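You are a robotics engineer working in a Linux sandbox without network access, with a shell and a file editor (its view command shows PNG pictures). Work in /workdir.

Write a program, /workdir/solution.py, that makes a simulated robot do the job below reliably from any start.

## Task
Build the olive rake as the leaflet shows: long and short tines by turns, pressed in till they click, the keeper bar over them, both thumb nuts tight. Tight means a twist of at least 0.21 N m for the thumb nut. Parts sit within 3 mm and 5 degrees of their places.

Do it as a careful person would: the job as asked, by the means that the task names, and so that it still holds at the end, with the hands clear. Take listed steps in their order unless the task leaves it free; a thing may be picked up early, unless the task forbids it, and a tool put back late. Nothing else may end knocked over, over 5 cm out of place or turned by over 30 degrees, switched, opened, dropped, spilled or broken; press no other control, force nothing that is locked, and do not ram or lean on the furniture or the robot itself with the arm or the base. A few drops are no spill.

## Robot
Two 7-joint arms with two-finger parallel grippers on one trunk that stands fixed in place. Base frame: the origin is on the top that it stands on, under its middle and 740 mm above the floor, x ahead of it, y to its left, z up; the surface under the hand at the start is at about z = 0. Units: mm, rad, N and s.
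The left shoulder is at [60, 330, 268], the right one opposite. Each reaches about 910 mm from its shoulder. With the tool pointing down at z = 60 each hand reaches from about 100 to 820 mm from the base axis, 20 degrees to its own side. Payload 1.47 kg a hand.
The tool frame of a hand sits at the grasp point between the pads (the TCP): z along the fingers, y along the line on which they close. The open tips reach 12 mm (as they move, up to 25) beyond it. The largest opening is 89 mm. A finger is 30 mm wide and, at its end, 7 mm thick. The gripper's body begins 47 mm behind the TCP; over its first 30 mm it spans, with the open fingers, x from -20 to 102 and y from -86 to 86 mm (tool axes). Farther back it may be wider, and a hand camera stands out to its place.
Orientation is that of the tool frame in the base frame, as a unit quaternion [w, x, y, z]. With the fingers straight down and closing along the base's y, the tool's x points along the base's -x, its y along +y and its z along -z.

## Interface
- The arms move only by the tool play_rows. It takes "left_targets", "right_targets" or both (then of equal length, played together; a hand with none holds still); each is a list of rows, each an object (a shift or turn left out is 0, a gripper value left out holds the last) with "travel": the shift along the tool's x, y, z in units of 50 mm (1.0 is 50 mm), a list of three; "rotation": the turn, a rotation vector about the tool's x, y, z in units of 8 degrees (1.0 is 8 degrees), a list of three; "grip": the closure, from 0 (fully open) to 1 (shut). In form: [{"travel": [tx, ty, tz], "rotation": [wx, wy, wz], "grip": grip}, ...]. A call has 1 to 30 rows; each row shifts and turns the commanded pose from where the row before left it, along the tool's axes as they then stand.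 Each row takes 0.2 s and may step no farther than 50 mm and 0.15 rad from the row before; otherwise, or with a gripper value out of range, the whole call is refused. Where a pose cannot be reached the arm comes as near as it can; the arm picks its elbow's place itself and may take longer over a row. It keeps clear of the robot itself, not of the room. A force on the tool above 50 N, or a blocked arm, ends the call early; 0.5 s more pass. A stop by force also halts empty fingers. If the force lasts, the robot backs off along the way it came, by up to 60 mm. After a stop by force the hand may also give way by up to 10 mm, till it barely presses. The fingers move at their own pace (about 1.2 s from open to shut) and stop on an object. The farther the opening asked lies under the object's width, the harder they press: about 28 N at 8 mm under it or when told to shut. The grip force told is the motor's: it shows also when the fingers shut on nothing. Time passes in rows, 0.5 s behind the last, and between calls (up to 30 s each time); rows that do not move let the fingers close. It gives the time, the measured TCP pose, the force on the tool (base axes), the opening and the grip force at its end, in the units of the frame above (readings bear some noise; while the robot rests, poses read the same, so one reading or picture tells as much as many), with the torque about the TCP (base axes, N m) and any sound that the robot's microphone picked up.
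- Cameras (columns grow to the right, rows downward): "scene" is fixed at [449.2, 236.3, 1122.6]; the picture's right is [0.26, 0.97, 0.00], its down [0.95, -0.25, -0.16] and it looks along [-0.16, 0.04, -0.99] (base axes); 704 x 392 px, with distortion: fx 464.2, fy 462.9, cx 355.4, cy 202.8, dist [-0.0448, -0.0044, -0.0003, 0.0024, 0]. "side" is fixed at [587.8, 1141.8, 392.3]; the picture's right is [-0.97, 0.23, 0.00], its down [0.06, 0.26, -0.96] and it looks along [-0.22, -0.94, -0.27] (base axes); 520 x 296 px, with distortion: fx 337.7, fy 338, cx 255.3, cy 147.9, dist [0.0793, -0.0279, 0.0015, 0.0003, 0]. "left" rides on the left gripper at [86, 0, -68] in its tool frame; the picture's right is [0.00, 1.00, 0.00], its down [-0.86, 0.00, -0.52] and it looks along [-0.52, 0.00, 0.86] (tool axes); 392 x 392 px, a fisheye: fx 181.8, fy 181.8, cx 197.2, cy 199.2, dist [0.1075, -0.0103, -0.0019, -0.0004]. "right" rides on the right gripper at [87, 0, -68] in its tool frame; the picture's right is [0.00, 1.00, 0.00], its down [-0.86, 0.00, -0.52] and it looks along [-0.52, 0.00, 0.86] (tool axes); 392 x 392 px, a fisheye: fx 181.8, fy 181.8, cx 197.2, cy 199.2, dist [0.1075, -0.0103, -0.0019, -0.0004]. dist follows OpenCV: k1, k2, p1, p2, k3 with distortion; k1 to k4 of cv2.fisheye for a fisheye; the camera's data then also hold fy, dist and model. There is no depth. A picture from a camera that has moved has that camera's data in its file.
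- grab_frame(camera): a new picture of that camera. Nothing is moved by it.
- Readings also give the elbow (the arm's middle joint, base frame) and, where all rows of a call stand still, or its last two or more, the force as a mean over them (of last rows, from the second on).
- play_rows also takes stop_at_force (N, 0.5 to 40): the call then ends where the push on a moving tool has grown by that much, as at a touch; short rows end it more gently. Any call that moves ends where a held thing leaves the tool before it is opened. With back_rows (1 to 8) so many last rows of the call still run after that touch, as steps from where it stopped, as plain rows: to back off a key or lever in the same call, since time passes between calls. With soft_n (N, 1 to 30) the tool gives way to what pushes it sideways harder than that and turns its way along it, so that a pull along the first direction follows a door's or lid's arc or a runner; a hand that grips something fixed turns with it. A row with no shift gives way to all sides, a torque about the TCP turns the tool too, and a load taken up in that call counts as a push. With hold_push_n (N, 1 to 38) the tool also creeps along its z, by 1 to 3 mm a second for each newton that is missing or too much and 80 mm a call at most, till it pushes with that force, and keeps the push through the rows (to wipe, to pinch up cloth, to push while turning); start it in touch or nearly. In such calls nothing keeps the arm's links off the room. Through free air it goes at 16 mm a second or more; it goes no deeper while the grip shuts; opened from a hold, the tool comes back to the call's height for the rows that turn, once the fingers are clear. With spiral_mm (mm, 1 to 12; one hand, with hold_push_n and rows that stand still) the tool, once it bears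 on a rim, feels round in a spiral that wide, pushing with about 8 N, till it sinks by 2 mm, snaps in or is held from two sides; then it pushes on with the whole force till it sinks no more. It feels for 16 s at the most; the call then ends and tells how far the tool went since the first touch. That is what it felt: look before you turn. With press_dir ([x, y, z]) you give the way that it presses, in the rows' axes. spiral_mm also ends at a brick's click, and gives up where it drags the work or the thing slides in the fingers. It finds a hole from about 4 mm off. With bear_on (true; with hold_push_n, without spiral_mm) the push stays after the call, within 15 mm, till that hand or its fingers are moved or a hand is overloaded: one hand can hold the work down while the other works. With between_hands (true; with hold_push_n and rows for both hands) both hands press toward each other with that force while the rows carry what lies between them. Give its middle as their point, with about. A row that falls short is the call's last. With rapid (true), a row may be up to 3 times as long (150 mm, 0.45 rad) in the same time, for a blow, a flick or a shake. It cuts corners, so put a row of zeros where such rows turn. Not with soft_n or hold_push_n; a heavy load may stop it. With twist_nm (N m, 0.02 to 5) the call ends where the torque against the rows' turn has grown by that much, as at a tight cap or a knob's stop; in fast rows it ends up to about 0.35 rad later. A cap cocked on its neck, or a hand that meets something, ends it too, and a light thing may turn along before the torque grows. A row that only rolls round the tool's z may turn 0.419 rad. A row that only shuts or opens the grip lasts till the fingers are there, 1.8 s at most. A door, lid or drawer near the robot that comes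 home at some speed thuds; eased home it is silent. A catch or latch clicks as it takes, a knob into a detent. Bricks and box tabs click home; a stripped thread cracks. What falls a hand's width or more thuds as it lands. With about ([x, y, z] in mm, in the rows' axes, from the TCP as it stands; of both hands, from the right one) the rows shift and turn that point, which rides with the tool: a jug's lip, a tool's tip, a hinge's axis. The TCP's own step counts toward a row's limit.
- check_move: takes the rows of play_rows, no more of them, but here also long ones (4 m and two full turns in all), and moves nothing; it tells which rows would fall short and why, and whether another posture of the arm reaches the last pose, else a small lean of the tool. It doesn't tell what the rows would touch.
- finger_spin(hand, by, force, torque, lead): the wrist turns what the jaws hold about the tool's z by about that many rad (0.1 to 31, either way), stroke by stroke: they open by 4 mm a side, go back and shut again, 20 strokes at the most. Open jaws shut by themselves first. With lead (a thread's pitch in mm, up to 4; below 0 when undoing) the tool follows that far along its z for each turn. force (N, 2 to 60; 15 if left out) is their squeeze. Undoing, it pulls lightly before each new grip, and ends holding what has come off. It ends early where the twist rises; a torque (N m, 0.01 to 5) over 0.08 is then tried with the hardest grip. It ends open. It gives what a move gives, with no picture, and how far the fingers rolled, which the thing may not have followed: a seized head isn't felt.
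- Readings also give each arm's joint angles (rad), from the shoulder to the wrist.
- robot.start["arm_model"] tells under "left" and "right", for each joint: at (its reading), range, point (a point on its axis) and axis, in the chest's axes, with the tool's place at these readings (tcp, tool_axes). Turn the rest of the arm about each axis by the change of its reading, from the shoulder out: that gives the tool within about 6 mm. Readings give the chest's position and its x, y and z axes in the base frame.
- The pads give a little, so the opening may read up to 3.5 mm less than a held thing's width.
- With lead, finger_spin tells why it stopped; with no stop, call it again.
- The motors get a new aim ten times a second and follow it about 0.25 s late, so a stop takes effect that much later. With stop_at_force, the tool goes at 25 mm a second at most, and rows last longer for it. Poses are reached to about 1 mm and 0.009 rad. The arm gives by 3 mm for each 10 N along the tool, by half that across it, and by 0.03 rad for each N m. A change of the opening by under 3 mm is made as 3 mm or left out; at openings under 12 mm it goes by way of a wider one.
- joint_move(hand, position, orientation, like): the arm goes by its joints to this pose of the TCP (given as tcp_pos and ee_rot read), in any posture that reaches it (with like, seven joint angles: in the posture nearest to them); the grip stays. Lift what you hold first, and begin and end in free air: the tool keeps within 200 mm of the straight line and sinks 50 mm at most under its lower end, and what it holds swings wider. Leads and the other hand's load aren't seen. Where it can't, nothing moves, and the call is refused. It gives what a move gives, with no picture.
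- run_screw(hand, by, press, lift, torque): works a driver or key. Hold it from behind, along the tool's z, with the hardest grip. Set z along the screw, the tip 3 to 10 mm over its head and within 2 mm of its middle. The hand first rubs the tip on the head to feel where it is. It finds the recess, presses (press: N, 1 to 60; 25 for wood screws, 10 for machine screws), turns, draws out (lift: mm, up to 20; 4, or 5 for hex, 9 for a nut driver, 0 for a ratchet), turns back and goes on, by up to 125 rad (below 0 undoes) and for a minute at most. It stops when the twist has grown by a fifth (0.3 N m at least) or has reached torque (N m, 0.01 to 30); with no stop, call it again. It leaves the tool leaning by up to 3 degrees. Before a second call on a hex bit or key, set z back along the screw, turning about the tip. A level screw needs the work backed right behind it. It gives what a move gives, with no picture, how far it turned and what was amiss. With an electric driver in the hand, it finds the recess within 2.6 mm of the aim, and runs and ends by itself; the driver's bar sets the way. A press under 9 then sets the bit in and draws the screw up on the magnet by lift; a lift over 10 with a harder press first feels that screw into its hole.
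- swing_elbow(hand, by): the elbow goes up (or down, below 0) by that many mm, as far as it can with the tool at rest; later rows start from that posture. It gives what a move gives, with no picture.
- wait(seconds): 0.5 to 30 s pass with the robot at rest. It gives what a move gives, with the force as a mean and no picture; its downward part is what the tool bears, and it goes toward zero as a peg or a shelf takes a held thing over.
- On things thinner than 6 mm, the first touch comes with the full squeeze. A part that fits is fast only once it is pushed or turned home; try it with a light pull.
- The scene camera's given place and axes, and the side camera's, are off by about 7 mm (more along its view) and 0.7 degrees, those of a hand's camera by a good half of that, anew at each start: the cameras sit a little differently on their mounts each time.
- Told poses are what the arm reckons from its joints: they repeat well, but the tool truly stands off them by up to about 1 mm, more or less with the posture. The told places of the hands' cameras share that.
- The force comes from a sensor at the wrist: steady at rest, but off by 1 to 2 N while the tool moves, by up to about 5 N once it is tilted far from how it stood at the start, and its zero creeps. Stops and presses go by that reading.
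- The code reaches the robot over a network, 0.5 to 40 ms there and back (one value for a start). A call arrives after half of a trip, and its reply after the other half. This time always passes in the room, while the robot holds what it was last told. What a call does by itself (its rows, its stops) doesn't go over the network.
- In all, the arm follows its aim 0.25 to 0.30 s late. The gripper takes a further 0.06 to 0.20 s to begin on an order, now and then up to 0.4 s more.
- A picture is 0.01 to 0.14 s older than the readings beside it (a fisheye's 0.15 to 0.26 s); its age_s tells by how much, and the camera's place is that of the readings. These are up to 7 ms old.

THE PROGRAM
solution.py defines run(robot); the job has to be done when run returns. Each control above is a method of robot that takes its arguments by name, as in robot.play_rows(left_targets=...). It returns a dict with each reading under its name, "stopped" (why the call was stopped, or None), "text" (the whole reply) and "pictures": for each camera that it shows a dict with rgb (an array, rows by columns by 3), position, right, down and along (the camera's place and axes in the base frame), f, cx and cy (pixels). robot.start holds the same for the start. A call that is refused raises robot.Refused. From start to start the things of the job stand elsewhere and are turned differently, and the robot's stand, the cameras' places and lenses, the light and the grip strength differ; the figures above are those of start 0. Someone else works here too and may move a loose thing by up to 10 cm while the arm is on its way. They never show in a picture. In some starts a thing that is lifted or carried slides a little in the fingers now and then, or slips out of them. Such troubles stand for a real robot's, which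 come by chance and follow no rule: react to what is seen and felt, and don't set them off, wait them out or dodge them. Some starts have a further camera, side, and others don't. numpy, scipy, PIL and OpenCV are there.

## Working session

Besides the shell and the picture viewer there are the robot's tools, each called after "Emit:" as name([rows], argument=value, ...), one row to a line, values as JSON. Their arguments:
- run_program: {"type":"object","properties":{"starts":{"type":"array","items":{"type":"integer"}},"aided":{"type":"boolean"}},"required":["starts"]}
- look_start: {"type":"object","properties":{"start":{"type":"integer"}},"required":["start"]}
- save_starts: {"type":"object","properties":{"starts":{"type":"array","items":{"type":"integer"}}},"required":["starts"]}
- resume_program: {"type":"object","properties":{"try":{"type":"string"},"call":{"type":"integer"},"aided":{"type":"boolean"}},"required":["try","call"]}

Start 0 reads:
clock: 0.0
left_tcp_pos: [356.0, 394.1, 417.7]
left_ee_rot: [0.0, 0.0, 1.0, 0.0]
left_wrist_force: [0.0, 0.0, 0.0]
left_moment: [0.0, 0.0, 0.0]
left_width: 88.8
left_gripper_force: 0.1
left_joint angles: [-0.869, -0.607, 0.407, 1.977, 0.23, 1.73, 2.648]
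left_elbow: [-7.0, 219.1, 536.2]
right_tcp_pos: [462.3, 25.9, 350.2]
right_ee_rot: [0.0, 0.0, 1.0, 0.0]
right_wrist_force: [0.0, 0.0, 0.0]
right_moment: [0.0, 0.0, 0.0]
right_width: 88.8
right_gripper_force: 0.0
right_joint angles: [0.593, 0.216, 0.155, 1.424, -0.033, 1.503, -2.395]
right_elbow: [149.9, -259.9, 543.0]
chest position: [0.2, -0.1, 268.1]
chest axes: [[1.0, 0.0, 0.0], [0.0, 1.0, 0.0], [0.0, 0.0, 1.0]]
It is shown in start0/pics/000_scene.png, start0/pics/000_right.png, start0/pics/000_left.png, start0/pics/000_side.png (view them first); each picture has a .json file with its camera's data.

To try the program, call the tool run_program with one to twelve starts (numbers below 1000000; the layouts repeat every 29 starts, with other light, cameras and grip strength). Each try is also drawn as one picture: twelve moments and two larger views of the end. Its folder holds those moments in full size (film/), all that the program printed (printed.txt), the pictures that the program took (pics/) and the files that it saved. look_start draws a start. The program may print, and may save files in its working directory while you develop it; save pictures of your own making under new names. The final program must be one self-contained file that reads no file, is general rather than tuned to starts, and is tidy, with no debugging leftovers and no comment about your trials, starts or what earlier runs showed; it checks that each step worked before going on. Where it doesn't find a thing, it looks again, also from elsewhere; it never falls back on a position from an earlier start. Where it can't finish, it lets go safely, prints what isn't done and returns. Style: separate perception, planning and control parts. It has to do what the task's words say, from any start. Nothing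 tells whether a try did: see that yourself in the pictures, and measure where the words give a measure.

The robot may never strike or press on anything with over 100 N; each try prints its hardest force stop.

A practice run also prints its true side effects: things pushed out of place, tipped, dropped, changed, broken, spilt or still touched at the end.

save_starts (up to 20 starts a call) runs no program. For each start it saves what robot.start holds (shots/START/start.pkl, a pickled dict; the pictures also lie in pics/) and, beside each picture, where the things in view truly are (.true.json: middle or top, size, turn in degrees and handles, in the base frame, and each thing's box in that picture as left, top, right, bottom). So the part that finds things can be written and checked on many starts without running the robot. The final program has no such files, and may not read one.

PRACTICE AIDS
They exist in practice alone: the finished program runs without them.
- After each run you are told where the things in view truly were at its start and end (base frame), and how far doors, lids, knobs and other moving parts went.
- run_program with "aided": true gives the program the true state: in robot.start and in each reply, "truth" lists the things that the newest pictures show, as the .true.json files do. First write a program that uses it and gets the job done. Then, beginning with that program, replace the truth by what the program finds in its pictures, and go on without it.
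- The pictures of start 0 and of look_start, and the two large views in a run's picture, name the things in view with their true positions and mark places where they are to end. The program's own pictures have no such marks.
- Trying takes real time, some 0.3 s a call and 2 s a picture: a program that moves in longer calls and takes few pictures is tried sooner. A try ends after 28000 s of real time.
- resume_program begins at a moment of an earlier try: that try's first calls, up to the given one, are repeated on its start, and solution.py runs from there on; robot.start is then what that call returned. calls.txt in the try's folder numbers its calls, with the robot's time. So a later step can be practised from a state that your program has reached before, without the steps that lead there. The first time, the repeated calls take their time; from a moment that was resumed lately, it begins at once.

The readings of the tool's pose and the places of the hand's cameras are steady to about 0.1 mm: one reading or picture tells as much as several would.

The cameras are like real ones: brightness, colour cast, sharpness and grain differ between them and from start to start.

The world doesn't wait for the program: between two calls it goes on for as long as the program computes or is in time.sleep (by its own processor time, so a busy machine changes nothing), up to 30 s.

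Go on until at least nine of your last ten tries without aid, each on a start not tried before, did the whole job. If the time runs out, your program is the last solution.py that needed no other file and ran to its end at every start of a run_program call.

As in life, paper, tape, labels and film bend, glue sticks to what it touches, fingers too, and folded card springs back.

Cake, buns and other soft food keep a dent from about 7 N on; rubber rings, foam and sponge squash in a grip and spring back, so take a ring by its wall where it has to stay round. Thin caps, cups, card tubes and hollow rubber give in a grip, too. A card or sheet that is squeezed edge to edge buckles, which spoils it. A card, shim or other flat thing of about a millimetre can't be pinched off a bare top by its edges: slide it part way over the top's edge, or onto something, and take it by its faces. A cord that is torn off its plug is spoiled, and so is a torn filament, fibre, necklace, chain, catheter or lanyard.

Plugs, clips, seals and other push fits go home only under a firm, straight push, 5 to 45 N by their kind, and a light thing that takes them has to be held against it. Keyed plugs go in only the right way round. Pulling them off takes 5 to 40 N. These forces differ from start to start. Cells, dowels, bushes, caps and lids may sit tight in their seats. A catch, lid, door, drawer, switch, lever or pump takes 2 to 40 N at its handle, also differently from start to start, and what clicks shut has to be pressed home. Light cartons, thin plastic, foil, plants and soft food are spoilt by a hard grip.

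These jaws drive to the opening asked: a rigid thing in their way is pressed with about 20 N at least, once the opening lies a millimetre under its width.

```bash
cd /workdir; ls -laR . | head -50; cat start0/pics/*.json; nproc; free -g; python3 -V; pip list 2>/dev/null
```

```text
.:
total 16
drwxr-xr-x  4 agent agent 4096 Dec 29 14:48 .
drwxr-xr-x 22 root  root  4096 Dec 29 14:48 ..
drwxr-xr-x  2 agent agent 4096 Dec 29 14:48 pics
drwxr-xr-x  3 agent agent 4096 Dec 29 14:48 start0

./pics:
total 8
drwxr-xr-x 2 agent agent 4096 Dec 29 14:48 .
drwxr-xr-x 4 agent agent 4096 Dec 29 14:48 ..

./start0:
total 12
drwxr-xr-x 3 agent agent 4096 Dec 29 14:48 .
drwxr-xr-x 4 agent agent 4096 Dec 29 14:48 ..
drwxr-xr-x 2 agent agent 4096 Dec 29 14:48 pics

./start0/pics:
total 1124
drwxr-xr-x 2 agent agent   4096 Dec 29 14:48 .
drwxr-xr-x 3 agent agent   4096 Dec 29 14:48 ..
-rw-r--r-- 1 agent agent    270 Jan  1  1970 000_left.json
-rw-r--r-- 1 agent agent 260417 Jan  1  1970 000_left.png
-rw-r--r-- 1 agent agent    270 Jan  1  1970 000_right.json
-rw-r--r-- 1 agent agent 230495 Jan  1  1970 000_right.png
-rw-r--r-- 1 agent agent    275 Jan  1  1970 000_scene.json
-rw-r--r-- 1 agent agent 373804 Jan  1  1970 000_scene.png
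-rw-r--r-- 1 agent agent    274 Jan  1  1970 000_side.json
-rw-r--r-- 1 agent agent 250373 Jan  1  1970 000_side.png
{"position": [268.7, 394.2, 485.4], "right": [-0.0014, 1.0, 0.0001], "down": [0.8567, 0.0011, 0.5158], "along": [0.5158, 0.0008, -0.8567], "f": 181.8, "cx": 197.2, "cy": 199.2, "fy": 181.8, "dist": [0.1075, -0.0103, -0.0019, -0.0004], "model": "fisheye", "age_s": 0.229}{"position": [375.0, 25.0, 417.8], "right": [-0.0016, 1.0, -0.0004], "down": [0.8565, 0.0015, 0.5161], "along": [0.5161, 0.0005, -0.8565], "f": 181.8, "cx": 197.2, "cy": 199.2, "fy": 181.8, "dist": [0.1075, -0.0103, -0.0019, -0.0004], "model": "fisheye", "age_s": 0.202}{"position": [449.2, 236.3, 1122.6], "right": [0.2563, 0.9666, 0.0], "down": [0.9535, -0.2528, -0.1643], "along": [-0.1589, 0.0421, -0.9864], "f": 464.2, "cx": 355.4, "cy": 202.8, "fy": 462.9, "dist": [-0.0448, -0.0044, -0.0003, 0.0024, 0], "model": "radial", "age_s": 0.045}{"position": [587.8, 1141.8, 392.3], "right": [-0.9734, 0.2292, 0.0], "down": [0.0613, 0.2605, -0.9635], "along": [-0.2208, -0.9379, -0.2677], "f": 337.7, "cx": 255.3, "cy": 147.9, "fy": 338.0, "dist": [0.0793, -0.0279, 0.0015, 0.0003, 0], "model": "radial", "age_s": 0.035}2
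               total        used        free      shared  buff/cache   available
Mem:               3           0           3           0           0           3
Swap:              0           0           0
Python 3.13.15
```

View /workdir/start0/pics/000_scene.png

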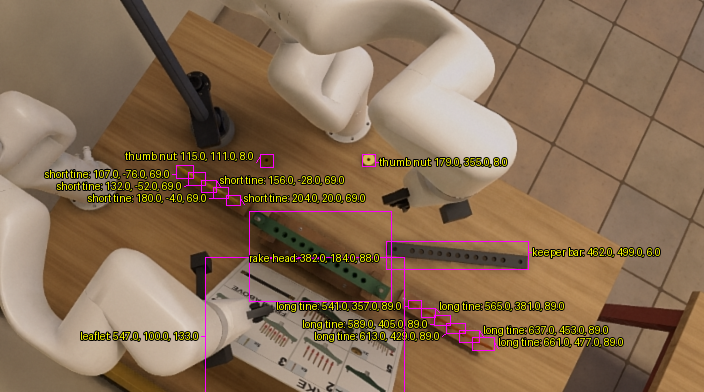

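View /workdir/start0/pics/000_right.png

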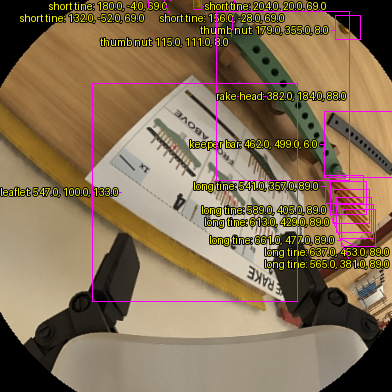

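View /workdir/start0/pics/000_left.png

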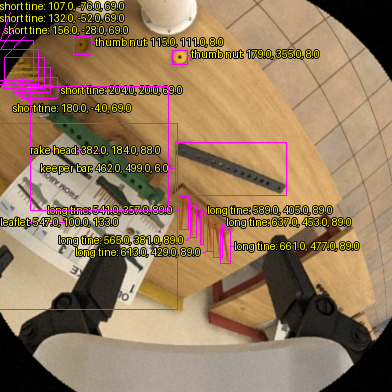

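View /workdir/start0/pics/000_side.png

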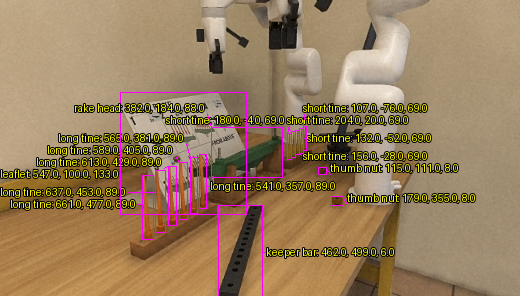

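Emit:
save_starts(starts=[0,1,2,3,4,5,6,7,8,9,10,11,12,13,14,15,16,17,18,19])

```text
shots/0: start.pkl, pics/000_scene.true.json, pics/000_right.true.json, pics/000_left.true.json, pics/000_side.true.json
shots/1: start.pkl, pics/000_scene.true.json, pics/000_right.true.json, pics/000_left.true.json, pics/000_side.true.json
shots/2: start.pkl, pics/000_scene.true.json, pics/000_right.true.json, pics/000_left.true.json, pics/000_side.true.json
shots/3: start.pkl, pics/000_scene.true.json, pics/000_right.true.json, pics/000_left.true.json, pics/000_side.true.json
shots/4: start.pkl, pics/000_scene.true.json, pics/000_right.true.json, pics/000_left.true.json, pics/000_side.true.json
shots/5: start.pkl, pics/000_scene.true.json, pics/000_right.true.json, pics/000_left.true.json, pics/000_side.true.json
shots/6: start.pkl, pics/000_scene.true.json, pics/000_right.true.json, pics/000_left.true.json, pics/000_side.true.json
shots/7: start.pkl, pics/000_scene.true.json, pics/000_right.true.json, pics/000_left.true.json, pics/000_side.true.json
shots/8: start.pkl, pics/000_scene.true.json, pics/000_right.true.json, pics/000_left.true.json, pics/000_side.true.json
shots/9: start.pkl, pics/000_scene.true.json, pics/000_right.true.json, pics/000_left.true.json, pics/000_side.true.json
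shots/10: start.pkl, pics/000_scene.true.json, pics/000_right.true.json, pics/000_left.true.json, pics/000_side.true.json
shots/11: start.pkl, pics/000_scene.true.json, pics/000_right.true.json, pics/000_left.true.json, pics/000_side.true.json
shots/12: start.pkl, pics/000_scene.true.json, pics/000_right.true.json, pics/000_left.true.json, pics/000_side.true.json
shots/13: start.pkl, pics/000_scene.true.json, pics/000_right.true.json, pics/000_left.true.json, pics/000_side.true.json
shots/14: start.pkl, pics/000_scene.true.json, pics/000_right.true.json, pics/000_left.true.json, pics/000_side.true.json
shots/15: start.pkl, pics/000_scene.true.json, pics/000_right.true.json, pics/000_left.true.json, pics/000_side.true.json
shots/16: start.pkl, pics/000_scene.true.json, pics/000_right.true.json, pics/000_left.true.json, pics/000_side.true.json
shots/17: start.pkl, pics/000_scene.true.json, pics/000_right.true.json, pics/000_left.true.json, pics/000_side.true.json
shots/18: start.pkl, pics/000_scene.true.json, pics/000_right.true.json, pics/000_left.true.json, pics/000_side.true.json
shots/19: start.pkl, pics/000_scene.true.json, pics/000_right.true.json, pics/000_left.true.json, pics/000_side.true.json
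```

Emit:
save_starts(starts=[20,21,22,23,24,25,26,27,28])

```text
shots/20: start.pkl, pics/000_scene.true.json, pics/000_right.true.json, pics/000_left.true.json, pics/000_side.true.json
shots/21: start.pkl, pics/000_scene.true.json, pics/000_right.true.json, pics/000_left.true.json, pics/000_side.true.json
shots/22: start.pkl, pics/000_scene.true.json, pics/000_right.true.json, pics/000_left.true.json, pics/000_side.true.json
shots/23: start.pkl, pics/000_scene.true.json, pics/000_right.true.json, pics/000_left.true.json, pics/000_side.true.json
shots/24: start.pkl, pics/000_scene.true.json, pics/000_right.true.json, pics/000_left.true.json, pics/000_side.true.json
shots/25: start.pkl, pics/000_scene.true.json, pics/000_right.true.json, pics/000_left.true.json, pics/000_side.true.json
shots/26: start.pkl, pics/000_scene.true.json, pics/000_right.true.json, pics/000_left.true.json, pics/000_side.true.json
shots/27: start.pkl, pics/000_scene.true.json, pics/000_right.true.json, pics/000_left.true.json, pics/000_side.true.json
shots/28: start.pkl, pics/000_scene.true.json, pics/000_right.true.json, pics/000_left.true.json, pics/000_side.true.json
```

```bash
cd /workdir; ls -R shots/0; cat shots/0/pics/000_scene.true.json; echo; python3 -c "
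import pickle
d=pickle.load(open('shots/0/start.pkl','rb'))
for k,v in d.items():
    if k=='pictures':
        for c,p in v.items(): print(c,{a:(b if a!='rgb' else b.shape) for a,b in p.items()})
    else: print(k,':',v)
"; python3 -c "
import numpy,scipy,cv2,PIL;print(numpy.__version__,scipy.__version__,cv2.__version__,PIL.__version__)"; python3 -c "import matplotlib"; which gcc g++
```

```text
shots/0:
pics
start.pkl

shots/0/pics:
000_left.json
000_left.png
000_left.true.json
000_right.json
000_right.png
000_right.true.json
000_scene.json
000_scene.png
000_scene.true.json
000_side.json
000_side.png
000_side.true.json
{"time_s": 0.0, "things": [{"name": "keeper bar", "centre": [462.0, 499.0, 6.0], "size": [340.0, 32.0, 12.0], "yaw": -111.0, "tilt": 0, "foot_top_z": [0.0, 12.0], "box": [386, 241, 528, 269]}, {"name": "long tine", "centre": [661.0, 477.0, 89.0], "size": [14.0, 14.0, 153.0], "yaw": -135.0, "tilt": 0, "foot_top_z": [12.0, 165.0], "box": [472, 337, 494, 350]}, {"name": "long tine", "centre": [637.0, 453.0, 89.0], "size": [14.0, 14.0, 153.0], "yaw": -135.0, "tilt": 0, "foot_top_z": [12.0, 165.0], "box": [459, 330, 479, 342]}, {"name": "long tine", "centre": [613.0, 429.0, 89.0], "size": [14.0, 14.0, 153.0], "yaw": -135.0, "tilt": 0, "foot_top_z": [12.0, 165.0], "box": [446, 323, 465, 333]}, {"name": "long tine", "centre": [589.0, 405.0, 89.0], "size": [14.0, 14.0, 153.0], "yaw": -135.0, "tilt": 0, "foot_top_z": [12.0, 165.0], "box": [434, 315, 450, 325]}, {"name": "long tine", "centre": [565.0, 381.0, 89.0], "size": [14.0, 14.0, 153.0], "yaw": -135.0, "tilt": 0, "foot_top_z": [12.0, 165.0], "box": [421, 308, 435, 317]}, {"name": "long tine", "centre": [541.0, 357.0, 89.0], "size": [14.0, 14.0, 153.0], "yaw": -135.0, "tilt": 0, "foot_top_z": [12.0, 165.0],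 "box": [408, 300, 421, 308]}, {"name": "short tine", "centre": [204.0, 20.0, 69.0], "size": [14.0, 14.0, 113.0], "yaw": -135.0, "tilt": 0, "foot_top_z": [12.0, 125.0], "box": [226, 195, 240, 205]}, {"name": "short tine", "centre": [180.0, -4.0, 69.0], "size": [14.0, 14.0, 113.0], "yaw": -135.0, "tilt": 0, "foot_top_z": [12.0, 125.0], "box": [213, 187, 228, 198]}, {"name": "short tine", "centre": [156.0, -28.0, 69.0], "size": [14.0, 14.0, 113.0], "yaw": -135.0, "tilt": 0, "foot_top_z": [12.0, 125.0], "box": [201, 180, 216, 192]}, {"name": "short tine", "centre": [132.0, -52.0, 69.0], "size": [14.0, 14.0, 113.0], "yaw": -135.0, "tilt": 0, "foot_top_z": [12.0, 125.0], "box": [188, 172, 205, 185]}, {"name": "short tine", "centre": [107.0, -76.0, 69.0], "size": [14.0, 14.0, 113.0], "yaw": -135.0, "tilt": 0, "foot_top_z": [12.0, 125.0], "box": [176, 165, 193, 178]}, {"name": "thumb nut", "centre": [179.0, 355.0, 8.0], "size": [30.0, 30.0, 16.0], "yaw": 128.0, "tilt": 0, "foot_top_z": [0.0, 16.0], "box": [362, 154, 375, 166]}, {"name": "thumb nut", "centre": [115.0, 111.0, 8.0], "size": [30.0, 30.0, 16.0], "yaw": -156.0, "tilt": 0, "foot_top_z": [0.0, 16.0], "box": [260, 154, 273, 167]}, {"name": "leaflet", "centre": [547.0, 100.0, 133.0], "size": [420.0, 193.0, 265.0], "yaw": -132.0, "tilt": 0, "foot_top_z": [0.0, 265.0], "box": [205, 257, 404, 414]}, {"name": "rake head", "centre": [382.0, 184.0, 88.0], "size": [340.0, 32.0, 144.0], "yaw": -135.0, "tilt": 0, "foot_top_z": [16.0, 160.0], "box": [249, 211, 391, 301]}]}
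stopped : None
text : clock: 0.0
left_tcp_pos: [356.0, 394.1, 417.7]
left_ee_rot: [0.0, 0.0, 1.0, 0.0]
left_wrist_force: [0.0, 0.0, 0.0]
left_moment: [0.0, 0.0, 0.0]
left_width: 88.8
left_gripper_force: 0.1
left_joint angles: [-0.869, -0.607, 0.407, 1.977, 0.23, 1.73, 2.648]
left_elbow: [-7.0, 219.1, 536.2]
right_tcp_pos: [462.3, 25.9, 350.2]
right_ee_rot: [0.0, 0.0, 1.0, 0.0]
right_wrist_force: [0.0, 0.0, 0.0]
right_moment: [0.0, 0.0, 0.0]
right_width: 88.8
right_gripper_force: 0.0
right_joint angles: [0.593, 0.216, 0.155, 1.424, -0.033, 1.503, -2.395]
right_elbow: [149.9, -259.9, 543.0]
chest position: [0.2, -0.1, 268.1]
chest axes: [[1.0, 0.0, 0.0], [0.0, 1.0, 0.0], [0.0, 0.0, 1.0]]
clock : 0.0
left_tcp_pos : [356.0, 394.1, 417.7]
left_ee_rot : [0.0, 0.0, 1.0, 0.0]
left_wrist_force : [0.0, 0.0, 0.0]
left_moment : [0.0, 0.0, 0.0]
left_width : 88.8
left_gripper_force : 0.1
left_joint angles : [-0.869, -0.607, 0.407, 1.977, 0.23, 1.73, 2.648]
left_elbow : [-7.0, 219.1, 536.2]
right_tcp_pos : [462.3, 25.9, 350.2]
right_ee_rot : [0.0, 0.0, 1.0, 0.0]
right_wrist_force : [0.0, 0.0, 0.0]
right_moment : [0.0, 0.0, 0.0]
right_width : 88.8
right_gripper_force : 0.0
right_joint angles : [0.593, 0.216, 0.155, 1.424, -0.033, 1.503, -2.395]
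right_elbow : [149.9, -259.9, 543.0]
chest position : [0.2, -0.1, 268.1]
chest axes : [[1.0, 0.0, 0.0], [0.0, 1.0, 0.0], [0.0, 0.0, 1.0]]
scene {'position': array([ 449.2,  236.3, 1122.6]), 'right': array([0.2563, 0.9666, 0.    ]), 'down': array([ 0.9535, -0.2528, -0.1643]), 'along': array([-0.1589,  0.0421, -0.9864]), 'f': 464.2, 'cx': 355.4, 'cy': 202.8, 'fy': 462.9, 'dist': array([-0.0448, -0.0044, -0.0003,  0.0024,  0.    ]), 'model': 'radial', 'age_s': 0.045, 'rgb': (392, 704, 3)}
right {'position': array([375. ,  25. , 417.8]), 'right': array([-1.6e-03,  1.0e+00, -4.0e-04]), 'down': array([0.8565, 0.0015, 0.5161]), 'along': array([ 5.161e-01,  5.000e-04, -8.565e-01]), 'f': 181.8, 'cx': 197.2, 'cy': 199.2, 'fy': 181.8, 'dist': array([ 0.1075, -0.0103, -0.0019, -0.0004]), 'model': 'fisheye', 'age_s': 0.202, 'rgb': (392, 392, 3)}
left {'position': array([268.7, 394.2, 485.4]), 'right': array([-1.4e-03,  1.0e+00,  1.0e-04]), 'down': array([0.8567, 0.0011, 0.5158]), 'along': array([ 5.158e-01,  8.000e-04, -8.567e-01]), 'f': 181.8, 'cx': 197.2, 'cy': 199.2, 'fy': 181.8, 'dist': array([ 0.1075, -0.0103, -0.0019, -0.0004]), 'model': 'fisheye', 'age_s': 0.229, 'rgb': (392, 392, 3)}
side {'position': array([ 587.8, 1141.8,  392.3]), 'right': array([-0.9734,  0.2292,  0.    ]), 'down': array([ 0.0613,  0.2605, -0.9635]), 'along': array([-0.2208, -0.9379, -0.2677]), 'f': 337.7, 'cx': 255.3, 'cy': 147.9, 'fy': 338.0, 'dist': array([ 0.0793, -0.0279,  0.0015,  0.0003,  0.    ]), 'model': 'radial', 'age_s': 0.035, 'rgb': (296, 520, 3)}
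arm_model : {'left': {'at': [-0.86952, -0.60825, 0.40596, 1.97711, 0.23021, 1.72927, 2.64836], 'range': [[-3.05433, 3.05433], [-2.02458, 2.05949], [-3.05433, 3.05433], [-0.05236, 3.15905], [-3.05433, 3.05433], [-1.65806, 3.10669], [-3.05433, 3.05433]], 'point': [[60.0, 330.0, 0.0], [60.0, 330.0, 0.0], [-48.0, 202.1, 240.5], [-6.7, 219.0, 268.0], [289.1, 357.9, 396.7], [289.1, 357.9, 396.7], [356.0, 393.9, 299.7]], 'axis': [[0.0, 0.0, -1.0], [-0.764, 0.6452, 0.0], [0.3687, 0.4366, -0.8207], [-0.4929, 0.8404, 0.2256], [-0.8697, -0.4676, -0.158], [-0.4736, 0.8807, 0.0004], [0.0, -0.0004, 1.0]], 'slides': [False, False, False, False, False, False, False], 'tcp': [356.0, 394.0, 149.9], 'tool_axes': [[-1.0, -0.0002, 0.0], [-0.0002, 1.0, 0.0004], [0.0, 0.0004, -1.0]]}, 'right': {'at': [0.59271, 0.21694, 0.15516, 1.42436, -0.03351, 1.50238, -2.39546], 'range': [[-3.05433, 3.05433], [-2.02458, 2.05949], [-3.05433, 3.05433], [-0.05236, 3.15905], [-3.05433, 3.05433], [-1.65806, 3.10669], [-3.05433, 3.05433]], 'point': [[60.0, -330.0, 0.0], [60.0, -330.0, 0.0], [112.3, -294.8, 286.2], [149.8, -259.7, 275.0], [406.2, -26.0, 329.0], [406.2, -26.0, 329.0], [462.0, 25.6, 232.0]], 'axis': [[0.0, 0.0, 1.0], [-0.5587, 0.8294, 0.0], [0.1785, 0.1203, 0.9766], [-0.6771, 0.7351, 0.0333], [0.7323, 0.6776, -0.068], [-0.6792, 0.734, -0.0002], [0.0004, 0.0, -1.0]], 'slides': [False, False, False, False, False, False, False], 'tcp': [462.1, 25.6, 82.2], 'tool_axes': [[-1.0, -0.0004, -0.0004], [-0.0004, 1.0, 0.0], [0.0004, 0.0, -1.0]]}}
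2.3.5 1.16.1 4.12.0 12.3.0Traceback (most recent call last):
  File "<string>", line 1, in <module>
    import matplotlib
ModuleNotFoundError: No module named 'matplotlib'
which: no gcc in (/usr/local/sbin:/usr/local/bin:/usr/sbin:/usr/bin:/sbin:/bin)
which: no g++ in (/usr/local/sbin:/usr/local/bin:/usr/sbin:/usr/bin:/sbin:/bin)
```

```bash
cd /workdir; mkdir -p v; cat > mont.py <<'E'
import pickle,cv2,numpy as np,sys
def load(s): return pickle.load(open(f'shots/{s}/start.pkl','rb'))
if __name__=='__main__':
    for g in range(5):
        ims=[]
        for s in range(g*6,g*6+6):
            if s<29:
                im=load(s)['pictures']['scene']['rgb'][:,:,::-1].copy()
                print(s,im.shape,list(load(s)['pictures']))
                im=cv2.resize(im,(704,392))
                cv2.putText(im,str(s),(5,25),0,1,(0,255,255),2)
            else: im=np.zeros((392,704,3),np.uint8)
            ims.append(im)
        cv2.imwrite(f'v/scene{g}.png',np.vstack([np.hstack(ims[i:i+2]) for i in (0,2,4)]))
E
python3 mont.py; python3 -c "
import json
for s in range(29):
    t=json.load(open(f'shots/{s}/pics/000_scene.true.json'))['things']
    print(s)
    for x in t:
        if 'tine' not in x['name']: print('   ',x['name'],x['centre'],x['size'],x['yaw'],x['foot_top_z'])
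    for n in ('long tine','short tine'):
        l=[x for x in t if x['name']==n]
        if l: print('   ',n,len(l),l[0]['centre'],l[-1]['centre'],l[0]['size'],l[0]['yaw'],l[0]['foot_top_z'])
"
```

```text
0 (392, 704, 3) ['scene', 'right', 'left', 'side']
1 (392, 704, 3) ['scene', 'right', 'left', 'side']
2 (392, 704, 3) ['scene', 'right', 'left', 'side']
3 (392, 704, 3) ['scene', 'right', 'left', 'side']
4 (392, 704, 3) ['scene', 'right', 'left', 'side']
5 (392, 704, 3) ['scene', 'right', 'left', 'side']
6 (392, 704, 3) ['scene', 'right', 'left', 'side']
7 (392, 704, 3) ['scene', 'right', 'left', 'side']
8 (392, 704, 3) ['scene', 'right', 'left', 'side']
9 (392, 704, 3) ['scene', 'right', 'left', 'side']
10 (392, 704, 3) ['scene', 'right', 'left', 'side']
11 (392, 704, 3) ['scene', 'right', 'left', 'side']
12 (392, 704, 3) ['scene', 'right', 'left', 'side']
13 (392, 704, 3) ['scene', 'right', 'left', 'side']
14 (392, 704, 3) ['scene', 'right', 'left', 'side']
15 (392, 704, 3) ['scene', 'right', 'left', 'side']
16 (392, 704, 3) ['scene', 'right', 'left', 'side']
17 (392, 704, 3) ['scene', 'right', 'left', 'side']
18 (392, 704, 3) ['scene', 'right', 'left', 'side']
19 (392, 704, 3) ['scene', 'right', 'left', 'side']
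20 (392, 704, 3) ['scene', 'right', 'left', 'side']
21 (392, 704, 3) ['scene', 'right', 'left', 'side']
22 (392, 704, 3) ['scene', 'right', 'left', 'side']
23 (392, 704, 3) ['scene', 'right', 'left', 'side']
24 (392, 704, 3) ['scene', 'right', 'left', 'side']
25 (392, 704, 3) ['scene', 'right', 'left', 'side']
26 (392, 704, 3) ['scene', 'right', 'left', 'side']
27 (392, 704, 3) ['scene', 'right', 'left', 'side']
28 (392, 704, 3) ['scene', 'right', 'left', 'side']
0
    keeper bar [462.0, 499.0, 6.0] [340.0, 32.0, 12.0] -111.0 [0.0, 12.0]
    thumb nut [179.0, 355.0, 8.0] [30.0, 30.0, 16.0] 128.0 [0.0, 16.0]
    thumb nut [115.0, 111.0, 8.0] [30.0, 30.0, 16.0] -156.0 [0.0, 16.0]
    leaflet [547.0, 100.0, 133.0] [420.0, 193.0, 265.0] -132.0 [0.0, 265.0]
    rake head [382.0, 184.0, 88.0] [340.0, 32.0, 144.0] -135.0 [16.0, 160.0]
    long tine 6 [661.0, 477.0, 89.0] [541.0, 357.0, 89.0] [14.0, 14.0, 153.0] -135.0 [12.0, 165.0]
    short tine 5 [204.0, 20.0, 69.0] [107.0, -76.0, 69.0] [14.0, 14.0, 113.0] -135.0 [12.0, 125.0]
1
    keeper bar [259.0, 383.0, 6.0] [340.0, 32.0, 12.0] 42.0 [0.0, 12.0]
    thumb nut [53.0, 81.0, 8.0] [30.0, 30.0, 16.0] -151.0 [0.0, 16.0]
    thumb nut [-83.0, 67.0, 8.0] [30.0, 30.0, 16.0] 15.0 [0.0, 16.0]
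    rake head [311.0, 113.0, 88.0] [340.0, 32.0, 144.0] -135.0 [16.0, 160.0]
    leaflet [593.0, 8.0, 133.0] [420.0, 193.0, 265.0] -136.0 [0.0, 265.0]
    long tine 6 [590.0, 407.0, 89.0] [470.0, 287.0, 89.0] [14.0, 14.0, 153.0] -135.0 [12.0, 165.0]
    short tine 5 [133.0, -51.0, 69.0] [37.0, -147.0, 69.0] [14.0, 14.0, 113.0] -135.0 [12.0, 125.0]
2
    keeper bar [156.0, -216.0, 6.0] [340.0, 32.0, 12.0] 136.0 [0.0, 12.0]
    thumb nut [390.0, -468.0, 8.0] [30.0, 30.0, 16.0] -109.0 [0.0, 16.0]
    thumb nut [467.0, -503.0, 8.0] [30.0, 30.0, 16.0] -179.0 [0.0, 16.0]
    rake head [382.0, -184.0, 88.0] [340.0, 32.0, 144.0] -45.0 [16.0, 160.0]
    leaflet [506.0, 33.0, 133.0] [420.0, 193.0, 265.0] -47.0 [0.0, 265.0]
    long tine 6 [88.0, 95.0, 89.0] [209.0, -25.0, 89.0] [14.0, 14.0, 153.0] -45.0 [12.0, 165.0]
    short tine 5 [546.0, -362.0, 69.0] [642.0, -458.0, 69.0] [14.0, 14.0, 113.0] -45.0 [12.0, 125.0]
3
    keeper bar [389.0, 493.0, 6.0] [340.0, 32.0, 12.0] 86.0 [0.0, 12.0]
    thumb nut [176.0, 119.0, 8.0] [30.0, 30.0, 16.0] -105.0 [0.0, 16.0]
    thumb nut [89.0, 7.0, 8.0] [30.0, 30.0, 16.0] 140.0 [0.0, 16.0]
    rake head [382.0, 184.0, 88.0] [340.0, 32.0, 144.0] -135.0 [16.0, 160.0]
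    leaflet [554.0, 101.0, 133.0] [420.0, 193.0, 265.0] -132.0 [0.0, 265.0]
    long tine 6 [661.0, 478.0, 89.0] [541.0, 357.0, 89.0] [14.0, 14.0, 153.0] -135.0 [12.0, 165.0]
    short tine 5 [204.0, 20.0, 69.0] [108.0, -76.0, 69.0] [14.0, 14.0, 113.0] -135.0 [12.0, 125.0]
4
    keeper bar [164.0, -181.0, 6.0] [340.0, 32.0, 12.0] -40.0 [0.0, 12.0]
    thumb nut [416.0, -298.0, 8.0] [30.0, 30.0, 16.0] 169.0 [0.0, 16.0]
    thumb nut [266.0, -421.0, 8.0] [30.0, 30.0, 16.0] -67.0 [0.0, 16.0]
    rake head [311.0, -113.0, 88.0] [340.0, 32.0, 144.0] -45.0 [16.0, 160.0]
    leaflet [462.0, 31.0, 133.0] [420.0, 193.0, 265.0] -37.0 [0.0, 265.0]
    long tine 6 [18.0, 166.0, 89.0] [138.0, 46.0, 89.0] [14.0, 14.0, 153.0] -45.0 [12.0, 165.0]
    short tine 5 [475.0, -291.0, 69.0] [571.0, -388.0, 69.0] [14.0, 14.0, 113.0] -45.0 [12.0, 125.0]
5
    keeper bar [199.0, -186.0, 6.0] [340.0, 32.0, 12.0] -60.0 [0.0, 12.0]
    thumb nut [356.0, -343.0, 8.0] [30.0, 30.0, 16.0] -79.0 [0.0, 16.0]
    thumb nut [310.0, -452.0, 8.0] [30.0, 30.0, 16.0] 176.0 [0.0, 16.0]
    rake head [311.0, -113.0, 88.0] [340.0, 32.0, 144.0] -45.0 [16.0, 160.0]
    leaflet [516.0, 56.0, 133.0] [420.0, 193.0, 265.0] -30.0 [0.0, 265.0]
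    long tine 6 [18.0, 166.0, 89.0] [138.0, 46.0, 89.0] [14.0, 14.0, 153.0] -45.0 [12.0, 165.0]
    short tine 5 [475.0, -291.0, 69.0] [571.0, -388.0, 69.0] [14.0, 14.0, 113.0] -45.0 [12.0, 125.0]
6
    keeper bar [119.0, -204.0, 6.0] [340.0, 32.0, 12.0] 133.0 [0.0, 12.0]
    thumb nut [422.0, -384.0, 8.0] [30.0, 30.0, 16.0] -25.0 [0.0, 16.0]
    thumb nut [390.0, -446.0, 8.0] [30.0, 30.0, 16.0] 34.0 [0.0, 16.0]
    rake head [382.0, -184.0, 88.0] [340.0, 32.0, 144.0] -45.0 [16.0, 160.0]
    leaflet [561.0, 6.0, 133.0] [420.0, 193.0, 265.0] -63.0 [0.0, 265.0]
    long tine 6 [88.0, 95.0, 89.0] [209.0, -25.0, 89.0] [14.0, 14.0, 153.0] -45.0 [12.0, 165.0]
    short tine 5 [546.0, -362.0, 69.0] [642.0, -458.0, 69.0] [14.0, 14.0, 113.0] -45.0 [12.0, 125.0]
7
    keeper bar [398.0, 479.0, 6.0] [340.0, 32.0, 12.0] -146.0 [0.0, 12.0]
    thumb nut [105.0, 160.0, 8.0] [30.0, 30.0, 16.0] 104.0 [0.0, 16.0]
    thumb nut [119.0, 45.0, 8.0] [30.0, 30.0, 16.0] -81.0 [0.0, 16.0]
    rake head [382.0, 184.0, 88.0] [340.0, 32.0, 144.0] -135.0 [16.0, 160.0]
    leaflet [589.0, 146.0, 133.0] [420.0, 193.0, 265.0] -129.0 [0.0, 265.0]
    long tine 6 [661.0, 478.0, 89.0] [541.0, 357.0, 89.0] [14.0, 14.0, 153.0] -135.0 [12.0, 165.0]
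    short tine 5 [204.0, 20.0, 69.0] [108.0, -76.0, 69.0] [14.0, 14.0, 113.0] -135.0 [12.0, 125.0]
8
    keeper bar [74.0, -200.0, 6.0] [340.0, 32.0, 12.0] 130.0 [0.0, 12.0]
    thumb nut [327.0, -395.0, 8.0] [30.0, 30.0, 16.0] -93.0 [0.0, 16.0]
    thumb nut [386.0, -539.0, 8.0] [30.0, 30.0, 16.0] 57.0 [0.0, 16.0]
    rake head [311.0, -113.0, 88.0] [340.0, 32.0, 144.0] -45.0 [16.0, 160.0]
    leaflet [507.0, -4.0, 133.0] [420.0, 193.0, 265.0] -36.0 [0.0, 265.0]
    long tine 6 [18.0, 166.0, 89.0] [138.0, 46.0, 89.0] [14.0, 14.0, 153.0] -45.0 [12.0, 165.0]
    short tine 5 [475.0, -291.0, 69.0] [571.0, -388.0, 69.0] [14.0, 14.0, 113.0] -45.0 [12.0, 125.0]
9
    keeper bar [426.0, 392.0, 6.0] [340.0, 32.0, 12.0] 32.0 [0.0, 12.0]
    thumb nut [214.0, 284.0, 8.0] [30.0, 30.0, 16.0] -115.0 [0.0, 16.0]
    thumb nut [147.0, 90.0, 8.0] [30.0, 30.0, 16.0] -48.0 [0.0, 16.0]
    rake head [382.0, 184.0, 88.0] [340.0, 32.0, 144.0] -135.0 [16.0, 160.0]
    leaflet [600.0, 131.0, 133.0] [420.0, 193.0, 265.0] -130.0 [0.0, 265.0]
    long tine 6 [661.0, 478.0, 89.0] [541.0, 357.0, 89.0] [14.0, 14.0, 153.0] -135.0 [12.0, 165.0]
    short tine 5 [204.0, 20.0, 69.0] [108.0, -76.0, 69.0] [14.0, 14.0, 113.0] -135.0 [12.0, 125.0]
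10
    keeper bar [461.0, 501.0, 6.0] [340.0, 32.0, 12.0] 39.0 [0.0, 12.0]
    thumb nut [208.0, -65.0, 8.0] [30.0, 30.0, 16.0] -106.0 [0.0, 16.0]
    thumb nut [30.0, 106.0, 8.0] [30.0, 30.0, 16.0] 54.0 [0.0, 16.0]
    leaflet [624.0, 5.0, 133.0] [420.0, 193.0, 265.0] -146.0 [0.0, 265.0]
    rake head [382.0, 184.0, 88.0] [340.0, 32.0, 144.0] -135.0 [16.0, 160.0]
    long tine 6 [661.0, 477.0, 89.0] [541.0, 357.0, 89.0] [14.0, 14.0, 153.0] -135.0 [12.0, 165.0]
    short tine 5 [204.0, 20.0, 69.0] [107.0, -76.0, 69.0] [14.0, 14.0, 113.0] -135.0 [12.0, 125.0]
11
    keeper bar [368.0, 406.0, 6.0] [340.0, 32.0, 12.0] -151.0 [0.0, 12.0]
    thumb nut [225.0, 172.0, 8.0] [30.0, 30.0, 16.0] -52.0 [0.0, 16.0]
    thumb nut [42.0, 128.0, 8.0] [30.0, 30.0, 16.0] -177.0 [0.0, 16.0]
    rake head [311.0, 113.0, 88.0] [340.0, 32.0, 144.0] -135.0 [16.0, 160.0]
    leaflet [544.0, 35.0, 133.0] [420.0, 193.0, 265.0] -119.0 [0.0, 265.0]
    long tine 6 [590.0, 407.0, 89.0] [470.0, 287.0, 89.0] [14.0, 14.0, 153.0] -135.0 [12.0, 165.0]
    short tine 5 [133.0, -51.0, 69.0] [37.0, -147.0, 69.0] [14.0, 14.0, 113.0] -135.0 [12.0, 125.0]
12
    keeper bar [178.0, -186.0, 6.0] [340.0, 32.0, 12.0] 138.0 [0.0, 12.0]
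    thumb nut [417.0, -454.0, 8.0] [30.0, 30.0, 16.0] -107.0 [0.0, 16.0]
    thumb nut [463.0, -415.0, 8.0] [30.0, 30.0, 16.0] 137.0 [0.0, 16.0]
    leaflet [476.0, -26.0, 133.0] [420.0, 193.0, 265.0] -47.0 [0.0, 265.0]
    rake head [382.0, -184.0, 88.0] [340.0, 32.0, 144.0] -45.0 [16.0, 160.0]
    long tine 6 [88.0, 95.0, 89.0] [209.0, -25.0, 89.0] [14.0, 14.0, 153.0] -45.0 [12.0, 165.0]
    short tine 5 [546.0, -362.0, 69.0] [642.0, -458.0, 69.0] [14.0, 14.0, 113.0] -45.0 [12.0, 125.0]
13
    keeper bar [172.0, -170.0, 6.0] [340.0, 32.0, 12.0] 122.0 [0.0, 12.0]
    thumb nut [475.0, -487.0, 8.0] [30.0, 30.0, 16.0] 124.0 [0.0, 16.0]
    thumb nut [580.0, -517.0, 8.0] [30.0, 30.0, 16.0] 85.0 [0.0, 16.0]
    rake head [382.0, -184.0, 88.0] [340.0, 32.0, 144.0] -45.0 [16.0, 160.0]
    leaflet [603.0, 24.0, 133.0] [420.0, 193.0, 265.0] -52.0 [0.0, 265.0]
    long tine 6 [88.0, 95.0, 89.0] [209.0, -25.0, 89.0] [14.0, 14.0, 153.0] -45.0 [12.0, 165.0]
    short tine 5 [546.0, -362.0, 69.0] [642.0, -458.0, 69.0] [14.0, 14.0, 113.0] -45.0 [12.0, 125.0]
14
    keeper bar [413.0, 529.0, 6.0] [340.0, 32.0, 12.0] 0.0 [0.0, 12.0]
    thumb nut [93.0, 109.0, 8.0] [30.0, 30.0, 16.0] -27.0 [0.0, 16.0]
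    thumb nut [50.0, 69.0, 8.0] [30.0, 30.0, 16.0] 153.0 [0.0, 16.0]
    rake head [382.0, 184.0, 88.0] [340.0, 32.0, 144.0] -135.0 [16.0, 160.0]
    leaflet [648.0, 93.0, 133.0] [420.0, 193.0, 265.0] -130.0 [0.0, 265.0]
    long tine 6 [661.0, 478.0, 89.0] [541.0, 357.0, 89.0] [14.0, 14.0, 153.0] -135.0 [12.0, 165.0]
    short tine 5 [204.0, 20.0, 69.0] [108.0, -76.0, 69.0] [14.0, 14.0, 113.0] -135.0 [12.0, 125.0]
15
    keeper bar [395.0, 529.0, 6.0] [340.0, 32.0, 12.0] 75.0 [0.0, 12.0]
    thumb nut [204.0, 226.0, 8.0] [30.0, 30.0, 16.0] 105.0 [0.0, 16.0]
    thumb nut [124.0, 136.0, 8.0] [30.0, 30.0, 16.0] -25.0 [0.0, 16.0]
    rake head [382.0, 184.0, 88.0] [340.0, 32.0, 144.0] -135.0 [16.0, 160.0]
    leaflet [577.0, -33.0, 133.0] [420.0, 193.0, 265.0] -132.0 [0.0, 265.0]
    long tine 6 [661.0, 477.0, 89.0] [541.0, 357.0, 89.0] [14.0, 14.0, 153.0] -135.0 [12.0, 165.0]
    short tine 5 [204.0, 20.0, 69.0] [107.0, -76.0, 69.0] [14.0, 14.0, 113.0] -135.0 [12.0, 125.0]
16
    keeper bar [304.0, 441.0, 6.0] [340.0, 32.0, 12.0] 78.0 [0.0, 12.0]
    thumb nut [102.0, 17.0, 8.0] [30.0, 30.0, 16.0] 68.0 [0.0, 16.0]
    thumb nut [63.0, 123.0, 8.0] [30.0, 30.0, 16.0] -43.0 [0.0, 16.0]
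    rake head [382.0, 184.0, 88.0] [340.0, 32.0, 144.0] -135.0 [16.0, 160.0]
    leaflet [554.0, -28.0, 133.0] [420.0, 193.0, 265.0] -150.0 [0.0, 265.0]
    long tine 6 [661.0, 477.0, 89.0] [541.0, 357.0, 89.0] [14.0, 14.0, 153.0] -135.0 [12.0, 165.0]
    short tine 5 [204.0, 20.0, 69.0] [107.0, -76.0, 69.0] [14.0, 14.0, 113.0] -135.0 [12.0, 125.0]
17
    keeper bar [393.0, 504.0, 6.0] [340.0, 32.0, 12.0] 25.0 [0.0, 12.0]
    thumb nut [199.0, 129.0, 8.0] [30.0, 30.0, 16.0] 80.0 [0.0, 16.0]
    thumb nut [84.0, 17.0, 8.0] [30.0, 30.0, 16.0] -123.0 [0.0, 16.0]
    rake head [382.0, 184.0, 88.0] [340.0, 32.0, 144.0] -135.0 [16.0, 160.0]
    leaflet [622.0, 99.0, 133.0] [420.0, 193.0, 265.0] -148.0 [0.0, 265.0]
    long tine 6 [661.0, 478.0, 89.0] [541.0, 357.0, 89.0] [14.0, 14.0, 153.0] -135.0 [12.0, 165.0]
    short tine 5 [204.0, 20.0, 69.0] [108.0, -76.0, 69.0] [14.0, 14.0, 113.0] -135.0 [12.0, 125.0]
18
    keeper bar [402.0, 430.0, 6.0] [340.0, 32.0, 12.0] -126.0 [0.0, 12.0]
    thumb nut [82.0, 235.0, 8.0] [30.0, 30.0, 16.0] -157.0 [0.0, 16.0]
    thumb nut [69.0, 114.0, 8.0] [30.0, 30.0, 16.0] 12.0 [0.0, 16.0]
    rake head [382.0, 184.0, 88.0] [340.0, 32.0, 144.0] -135.0 [16.0, 160.0]
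    leaflet [500.0, 18.0, 133.0] [420.0, 193.0, 265.0] -139.0 [0.0, 265.0]
    long tine 6 [661.0, 478.0, 89.0] [541.0, 357.0, 89.0] [14.0, 14.0, 153.0] -135.0 [12.0, 165.0]
    short tine 5 [204.0, 20.0, 69.0] [108.0, -76.0, 69.0] [14.0, 14.0, 113.0] -135.0 [12.0, 125.0]
19
    keeper bar [385.0, 482.0, 6.0] [340.0, 32.0, 12.0] -174.0 [0.0, 12.0]
    thumb nut [272.0, 209.0, 8.0] [30.0, 30.0, 16.0] -9.0 [0.0, 16.0]
    thumb nut [69.0, 60.0, 8.0] [30.0, 30.0, 16.0] -40.0 [0.0, 16.0]
    rake head [382.0, 184.0, 88.0] [340.0, 32.0, 144.0] -135.0 [16.0, 160.0]
    leaflet [614.0, 63.0, 133.0] [420.0, 193.0, 265.0] -123.0 [0.0, 265.0]
    long tine 6 [661.0, 478.0, 89.0] [541.0, 357.0, 89.0] [14.0, 14.0, 153.0] -135.0 [12.0, 165.0]
    short tine 5 [204.0, 20.0, 69.0] [108.0, -76.0, 69.0] [14.0, 14.0, 113.0] -135.0 [12.0, 125.0]
20
    keeper bar [458.0, 491.0, 6.0] [340.0, 32.0, 12.0] 19.0 [0.0, 12.0]
    thumb nut [214.0, 181.0, 8.0] [30.0, 30.0, 16.0] -167.0 [0.0, 16.0]
    thumb nut [88.0, 54.0, 8.0] [30.0, 30.0, 16.0] -10.0 [0.0, 16.0]
    rake head [382.0, 184.0, 88.0] [340.0, 32.0, 144.0] -135.0 [16.0, 160.0]
    leaflet [624.0, 7.0, 133.0] [420.0, 193.0, 265.0] -133.0 [0.0, 265.0]
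    long tine 6 [661.0, 477.0, 89.0] [541.0, 357.0, 89.0] [14.0, 14.0, 153.0] -135.0 [12.0, 165.0]
    short tine 5 [204.0, 20.0, 69.0] [107.0, -76.0, 69.0] [14.0, 14.0, 113.0] -135.0 [12.0, 125.0]
21
    keeper bar [449.0, 446.0, 6.0] [340.0, 32.0, 12.0] 29.0 [0.0, 12.0]
    thumb nut [237.0, 150.0, 8.0] [30.0, 30.0, 16.0] 149.0 [0.0, 16.0]
    thumb nut [198.0, -65.0, 8.0] [30.0, 30.0, 16.0] -129.0 [0.0, 16.0]
    rake head [382.0, 184.0, 88.0] [340.0, 32.0, 144.0] -135.0 [16.0, 160.0]
    leaflet [584.0, 52.0, 133.0] [420.0, 193.0, 265.0] -118.0 [0.0, 265.0]
    long tine 6 [661.0, 477.0, 89.0] [541.0, 357.0, 89.0] [14.0, 14.0, 153.0] -135.0 [12.0, 165.0]
    short tine 5 [204.0, 20.0, 69.0] [107.0, -76.0, 69.0] [14.0, 14.0, 113.0] -135.0 [12.0, 125.0]
22
    keeper bar [22.0, -140.0, 6.0] [340.0, 32.0, 12.0] 132.0 [0.0, 12.0]
    thumb nut [435.0, -523.0, 8.0] [30.0, 30.0, 16.0] 141.0 [0.0, 16.0]
    thumb nut [532.0, -449.0, 8.0] [30.0, 30.0, 16.0] 111.0 [0.0, 16.0]
    rake head [382.0, -184.0, 88.0] [340.0, 32.0, 144.0] -45.0 [16.0, 160.0]
    leaflet [558.0, -14.0, 133.0] [420.0, 193.0, 265.0] -27.0 [0.0, 265.0]
    long tine 6 [88.0, 95.0, 89.0] [209.0, -25.0, 89.0] [14.0, 14.0, 153.0] -45.0 [12.0, 165.0]
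    short tine 5 [546.0, -362.0, 69.0] [642.0, -458.0, 69.0] [14.0, 14.0, 113.0] -45.0 [12.0, 125.0]
23
    keeper bar [156.0, -210.0, 6.0] [340.0, 32.0, 12.0] 138.0 [0.0, 12.0]
    thumb nut [400.0, -385.0, 8.0] [30.0, 30.0, 16.0] 75.0 [0.0, 16.0]
    thumb nut [401.0, -545.0, 8.0] [30.0, 30.0, 16.0] 34.0 [0.0, 16.0]
    rake head [382.0, -184.0, 88.0] [340.0, 32.0, 144.0] -45.0 [16.0, 160.0]
    leaflet [625.0, -85.0, 133.0] [420.0, 193.0, 265.0] -32.0 [0.0, 265.0]
    long tine 6 [88.0, 95.0, 89.0] [209.0, -25.0, 89.0] [14.0, 14.0, 153.0] -45.0 [12.0, 165.0]
    short tine 5 [546.0, -362.0, 69.0] [642.0, -458.0, 69.0] [14.0, 14.0, 113.0] -45.0 [12.0, 125.0]
24
    keeper bar [365.0, 476.0, 6.0] [340.0, 32.0, 12.0] 61.0 [0.0, 12.0]
    thumb nut [235.0, 209.0, 8.0] [30.0, 30.0, 16.0] 135.0 [0.0, 16.0]
    thumb nut [81.0, 37.0, 8.0] [30.0, 30.0, 16.0] -99.0 [0.0, 16.0]
    rake head [382.0, 184.0, 88.0] [340.0, 32.0, 144.0] -135.0 [16.0, 160.0]
    leaflet [600.0, 91.0, 133.0] [420.0, 193.0, 265.0] -128.0 [0.0, 265.0]
    long tine 6 [661.0, 478.0, 89.0] [541.0, 357.0, 89.0] [14.0, 14.0, 153.0] -135.0 [12.0, 165.0]
    short tine 5 [204.0, 20.0, 69.0] [108.0, -76.0, 69.0] [14.0, 14.0, 113.0] -135.0 [12.0, 125.0]
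25
    keeper bar [402.0, 419.0, 6.0] [340.0, 32.0, 12.0] 60.0 [0.0, 12.0]
    thumb nut [159.0, 123.0, 8.0] [30.0, 30.0, 16.0] -87.0 [0.0, 16.0]
    thumb nut [-16.0, 192.0, 8.0] [30.0, 30.0, 16.0] -166.0 [0.0, 16.0]
    rake head [382.0, 184.0, 88.0] [340.0, 32.0, 144.0] -135.0 [16.0, 160.0]
    leaflet [586.0, 47.0, 133.0] [420.0, 193.0, 265.0] -128.0 [0.0, 265.0]
    long tine 6 [661.0, 477.0, 89.0] [541.0, 357.0, 89.0] [14.0, 14.0, 153.0] -135.0 [12.0, 165.0]
    short tine 5 [204.0, 20.0, 69.0] [107.0, -76.0, 69.0] [14.0, 14.0, 113.0] -135.0 [12.0, 125.0]
26
    keeper bar [162.0, -221.0, 6.0] [340.0, 32.0, 12.0] 120.0 [0.0, 12.0]
    thumb nut [241.0, -446.0, 8.0] [30.0, 30.0, 16.0] -52.0 [0.0, 16.0]
    thumb nut [489.0, -438.0, 8.0] [30.0, 30.0, 16.0] 72.0 [0.0, 16.0]
    rake head [382.0, -184.0, 88.0] [340.0, 32.0, 144.0] -45.0 [16.0, 160.0]
    leaflet [565.0, -74.0, 133.0] [420.0, 193.0, 265.0] -41.0 [0.0, 265.0]
    long tine 6 [88.0, 95.0, 89.0] [209.0, -25.0, 89.0] [14.0, 14.0, 153.0] -45.0 [12.0, 165.0]
    short tine 5 [546.0, -362.0, 69.0] [642.0, -458.0, 69.0] [14.0, 14.0, 113.0] -45.0 [12.0, 125.0]
27
    keeper bar [341.0, 391.0, 6.0] [340.0, 32.0, 12.0] 40.0 [0.0, 12.0]
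    thumb nut [196.0, 103.0, 8.0] [30.0, 30.0, 16.0] -36.0 [0.0, 16.0]
    thumb nut [128.0, 28.0, 8.0] [30.0, 30.0, 16.0] -65.0 [0.0, 16.0]
    rake head [382.0, 184.0, 88.0] [340.0, 32.0, 144.0] -135.0 [16.0, 160.0]
    leaflet [666.0, 91.0, 133.0] [420.0, 193.0, 265.0] -142.0 [0.0, 265.0]
    long tine 6 [661.0, 478.0, 89.0] [541.0, 357.0, 89.0] [14.0, 14.0, 153.0] -135.0 [12.0, 165.0]
    short tine 5 [204.0, 20.0, 69.0] [108.0, -76.0, 69.0] [14.0, 14.0, 113.0] -135.0 [12.0, 125.0]
28
    keeper bar [397.0, 456.0, 6.0] [340.0, 32.0, 12.0] 41.0 [0.0, 12.0]
    thumb nut [182.0, 205.0, 8.0] [30.0, 30.0, 16.0] -31.0 [0.0, 16.0]
    thumb nut [112.0, 75.0, 8.0] [30.0, 30.0, 16.0] 18.0 [0.0, 16.0]
    rake head [382.0, 184.0, 88.0] [340.0, 32.0, 144.0] -135.0 [16.0, 160.0]
    leaflet [623.0, 81.0, 133.0] [420.0, 193.0, 265.0] -152.0 [0.0, 265.0]
    long tine 6 [661.0, 478.0, 89.0] [541.0, 357.0, 89.0] [14.0, 14.0, 153.0] -135.0 [12.0, 165.0]
    short tine 5 [204.0, 20.0, 69.0] [108.0, -76.0, 69.0] [14.0, 14.0, 113.0] -135.0 [12.0, 125.0]
```

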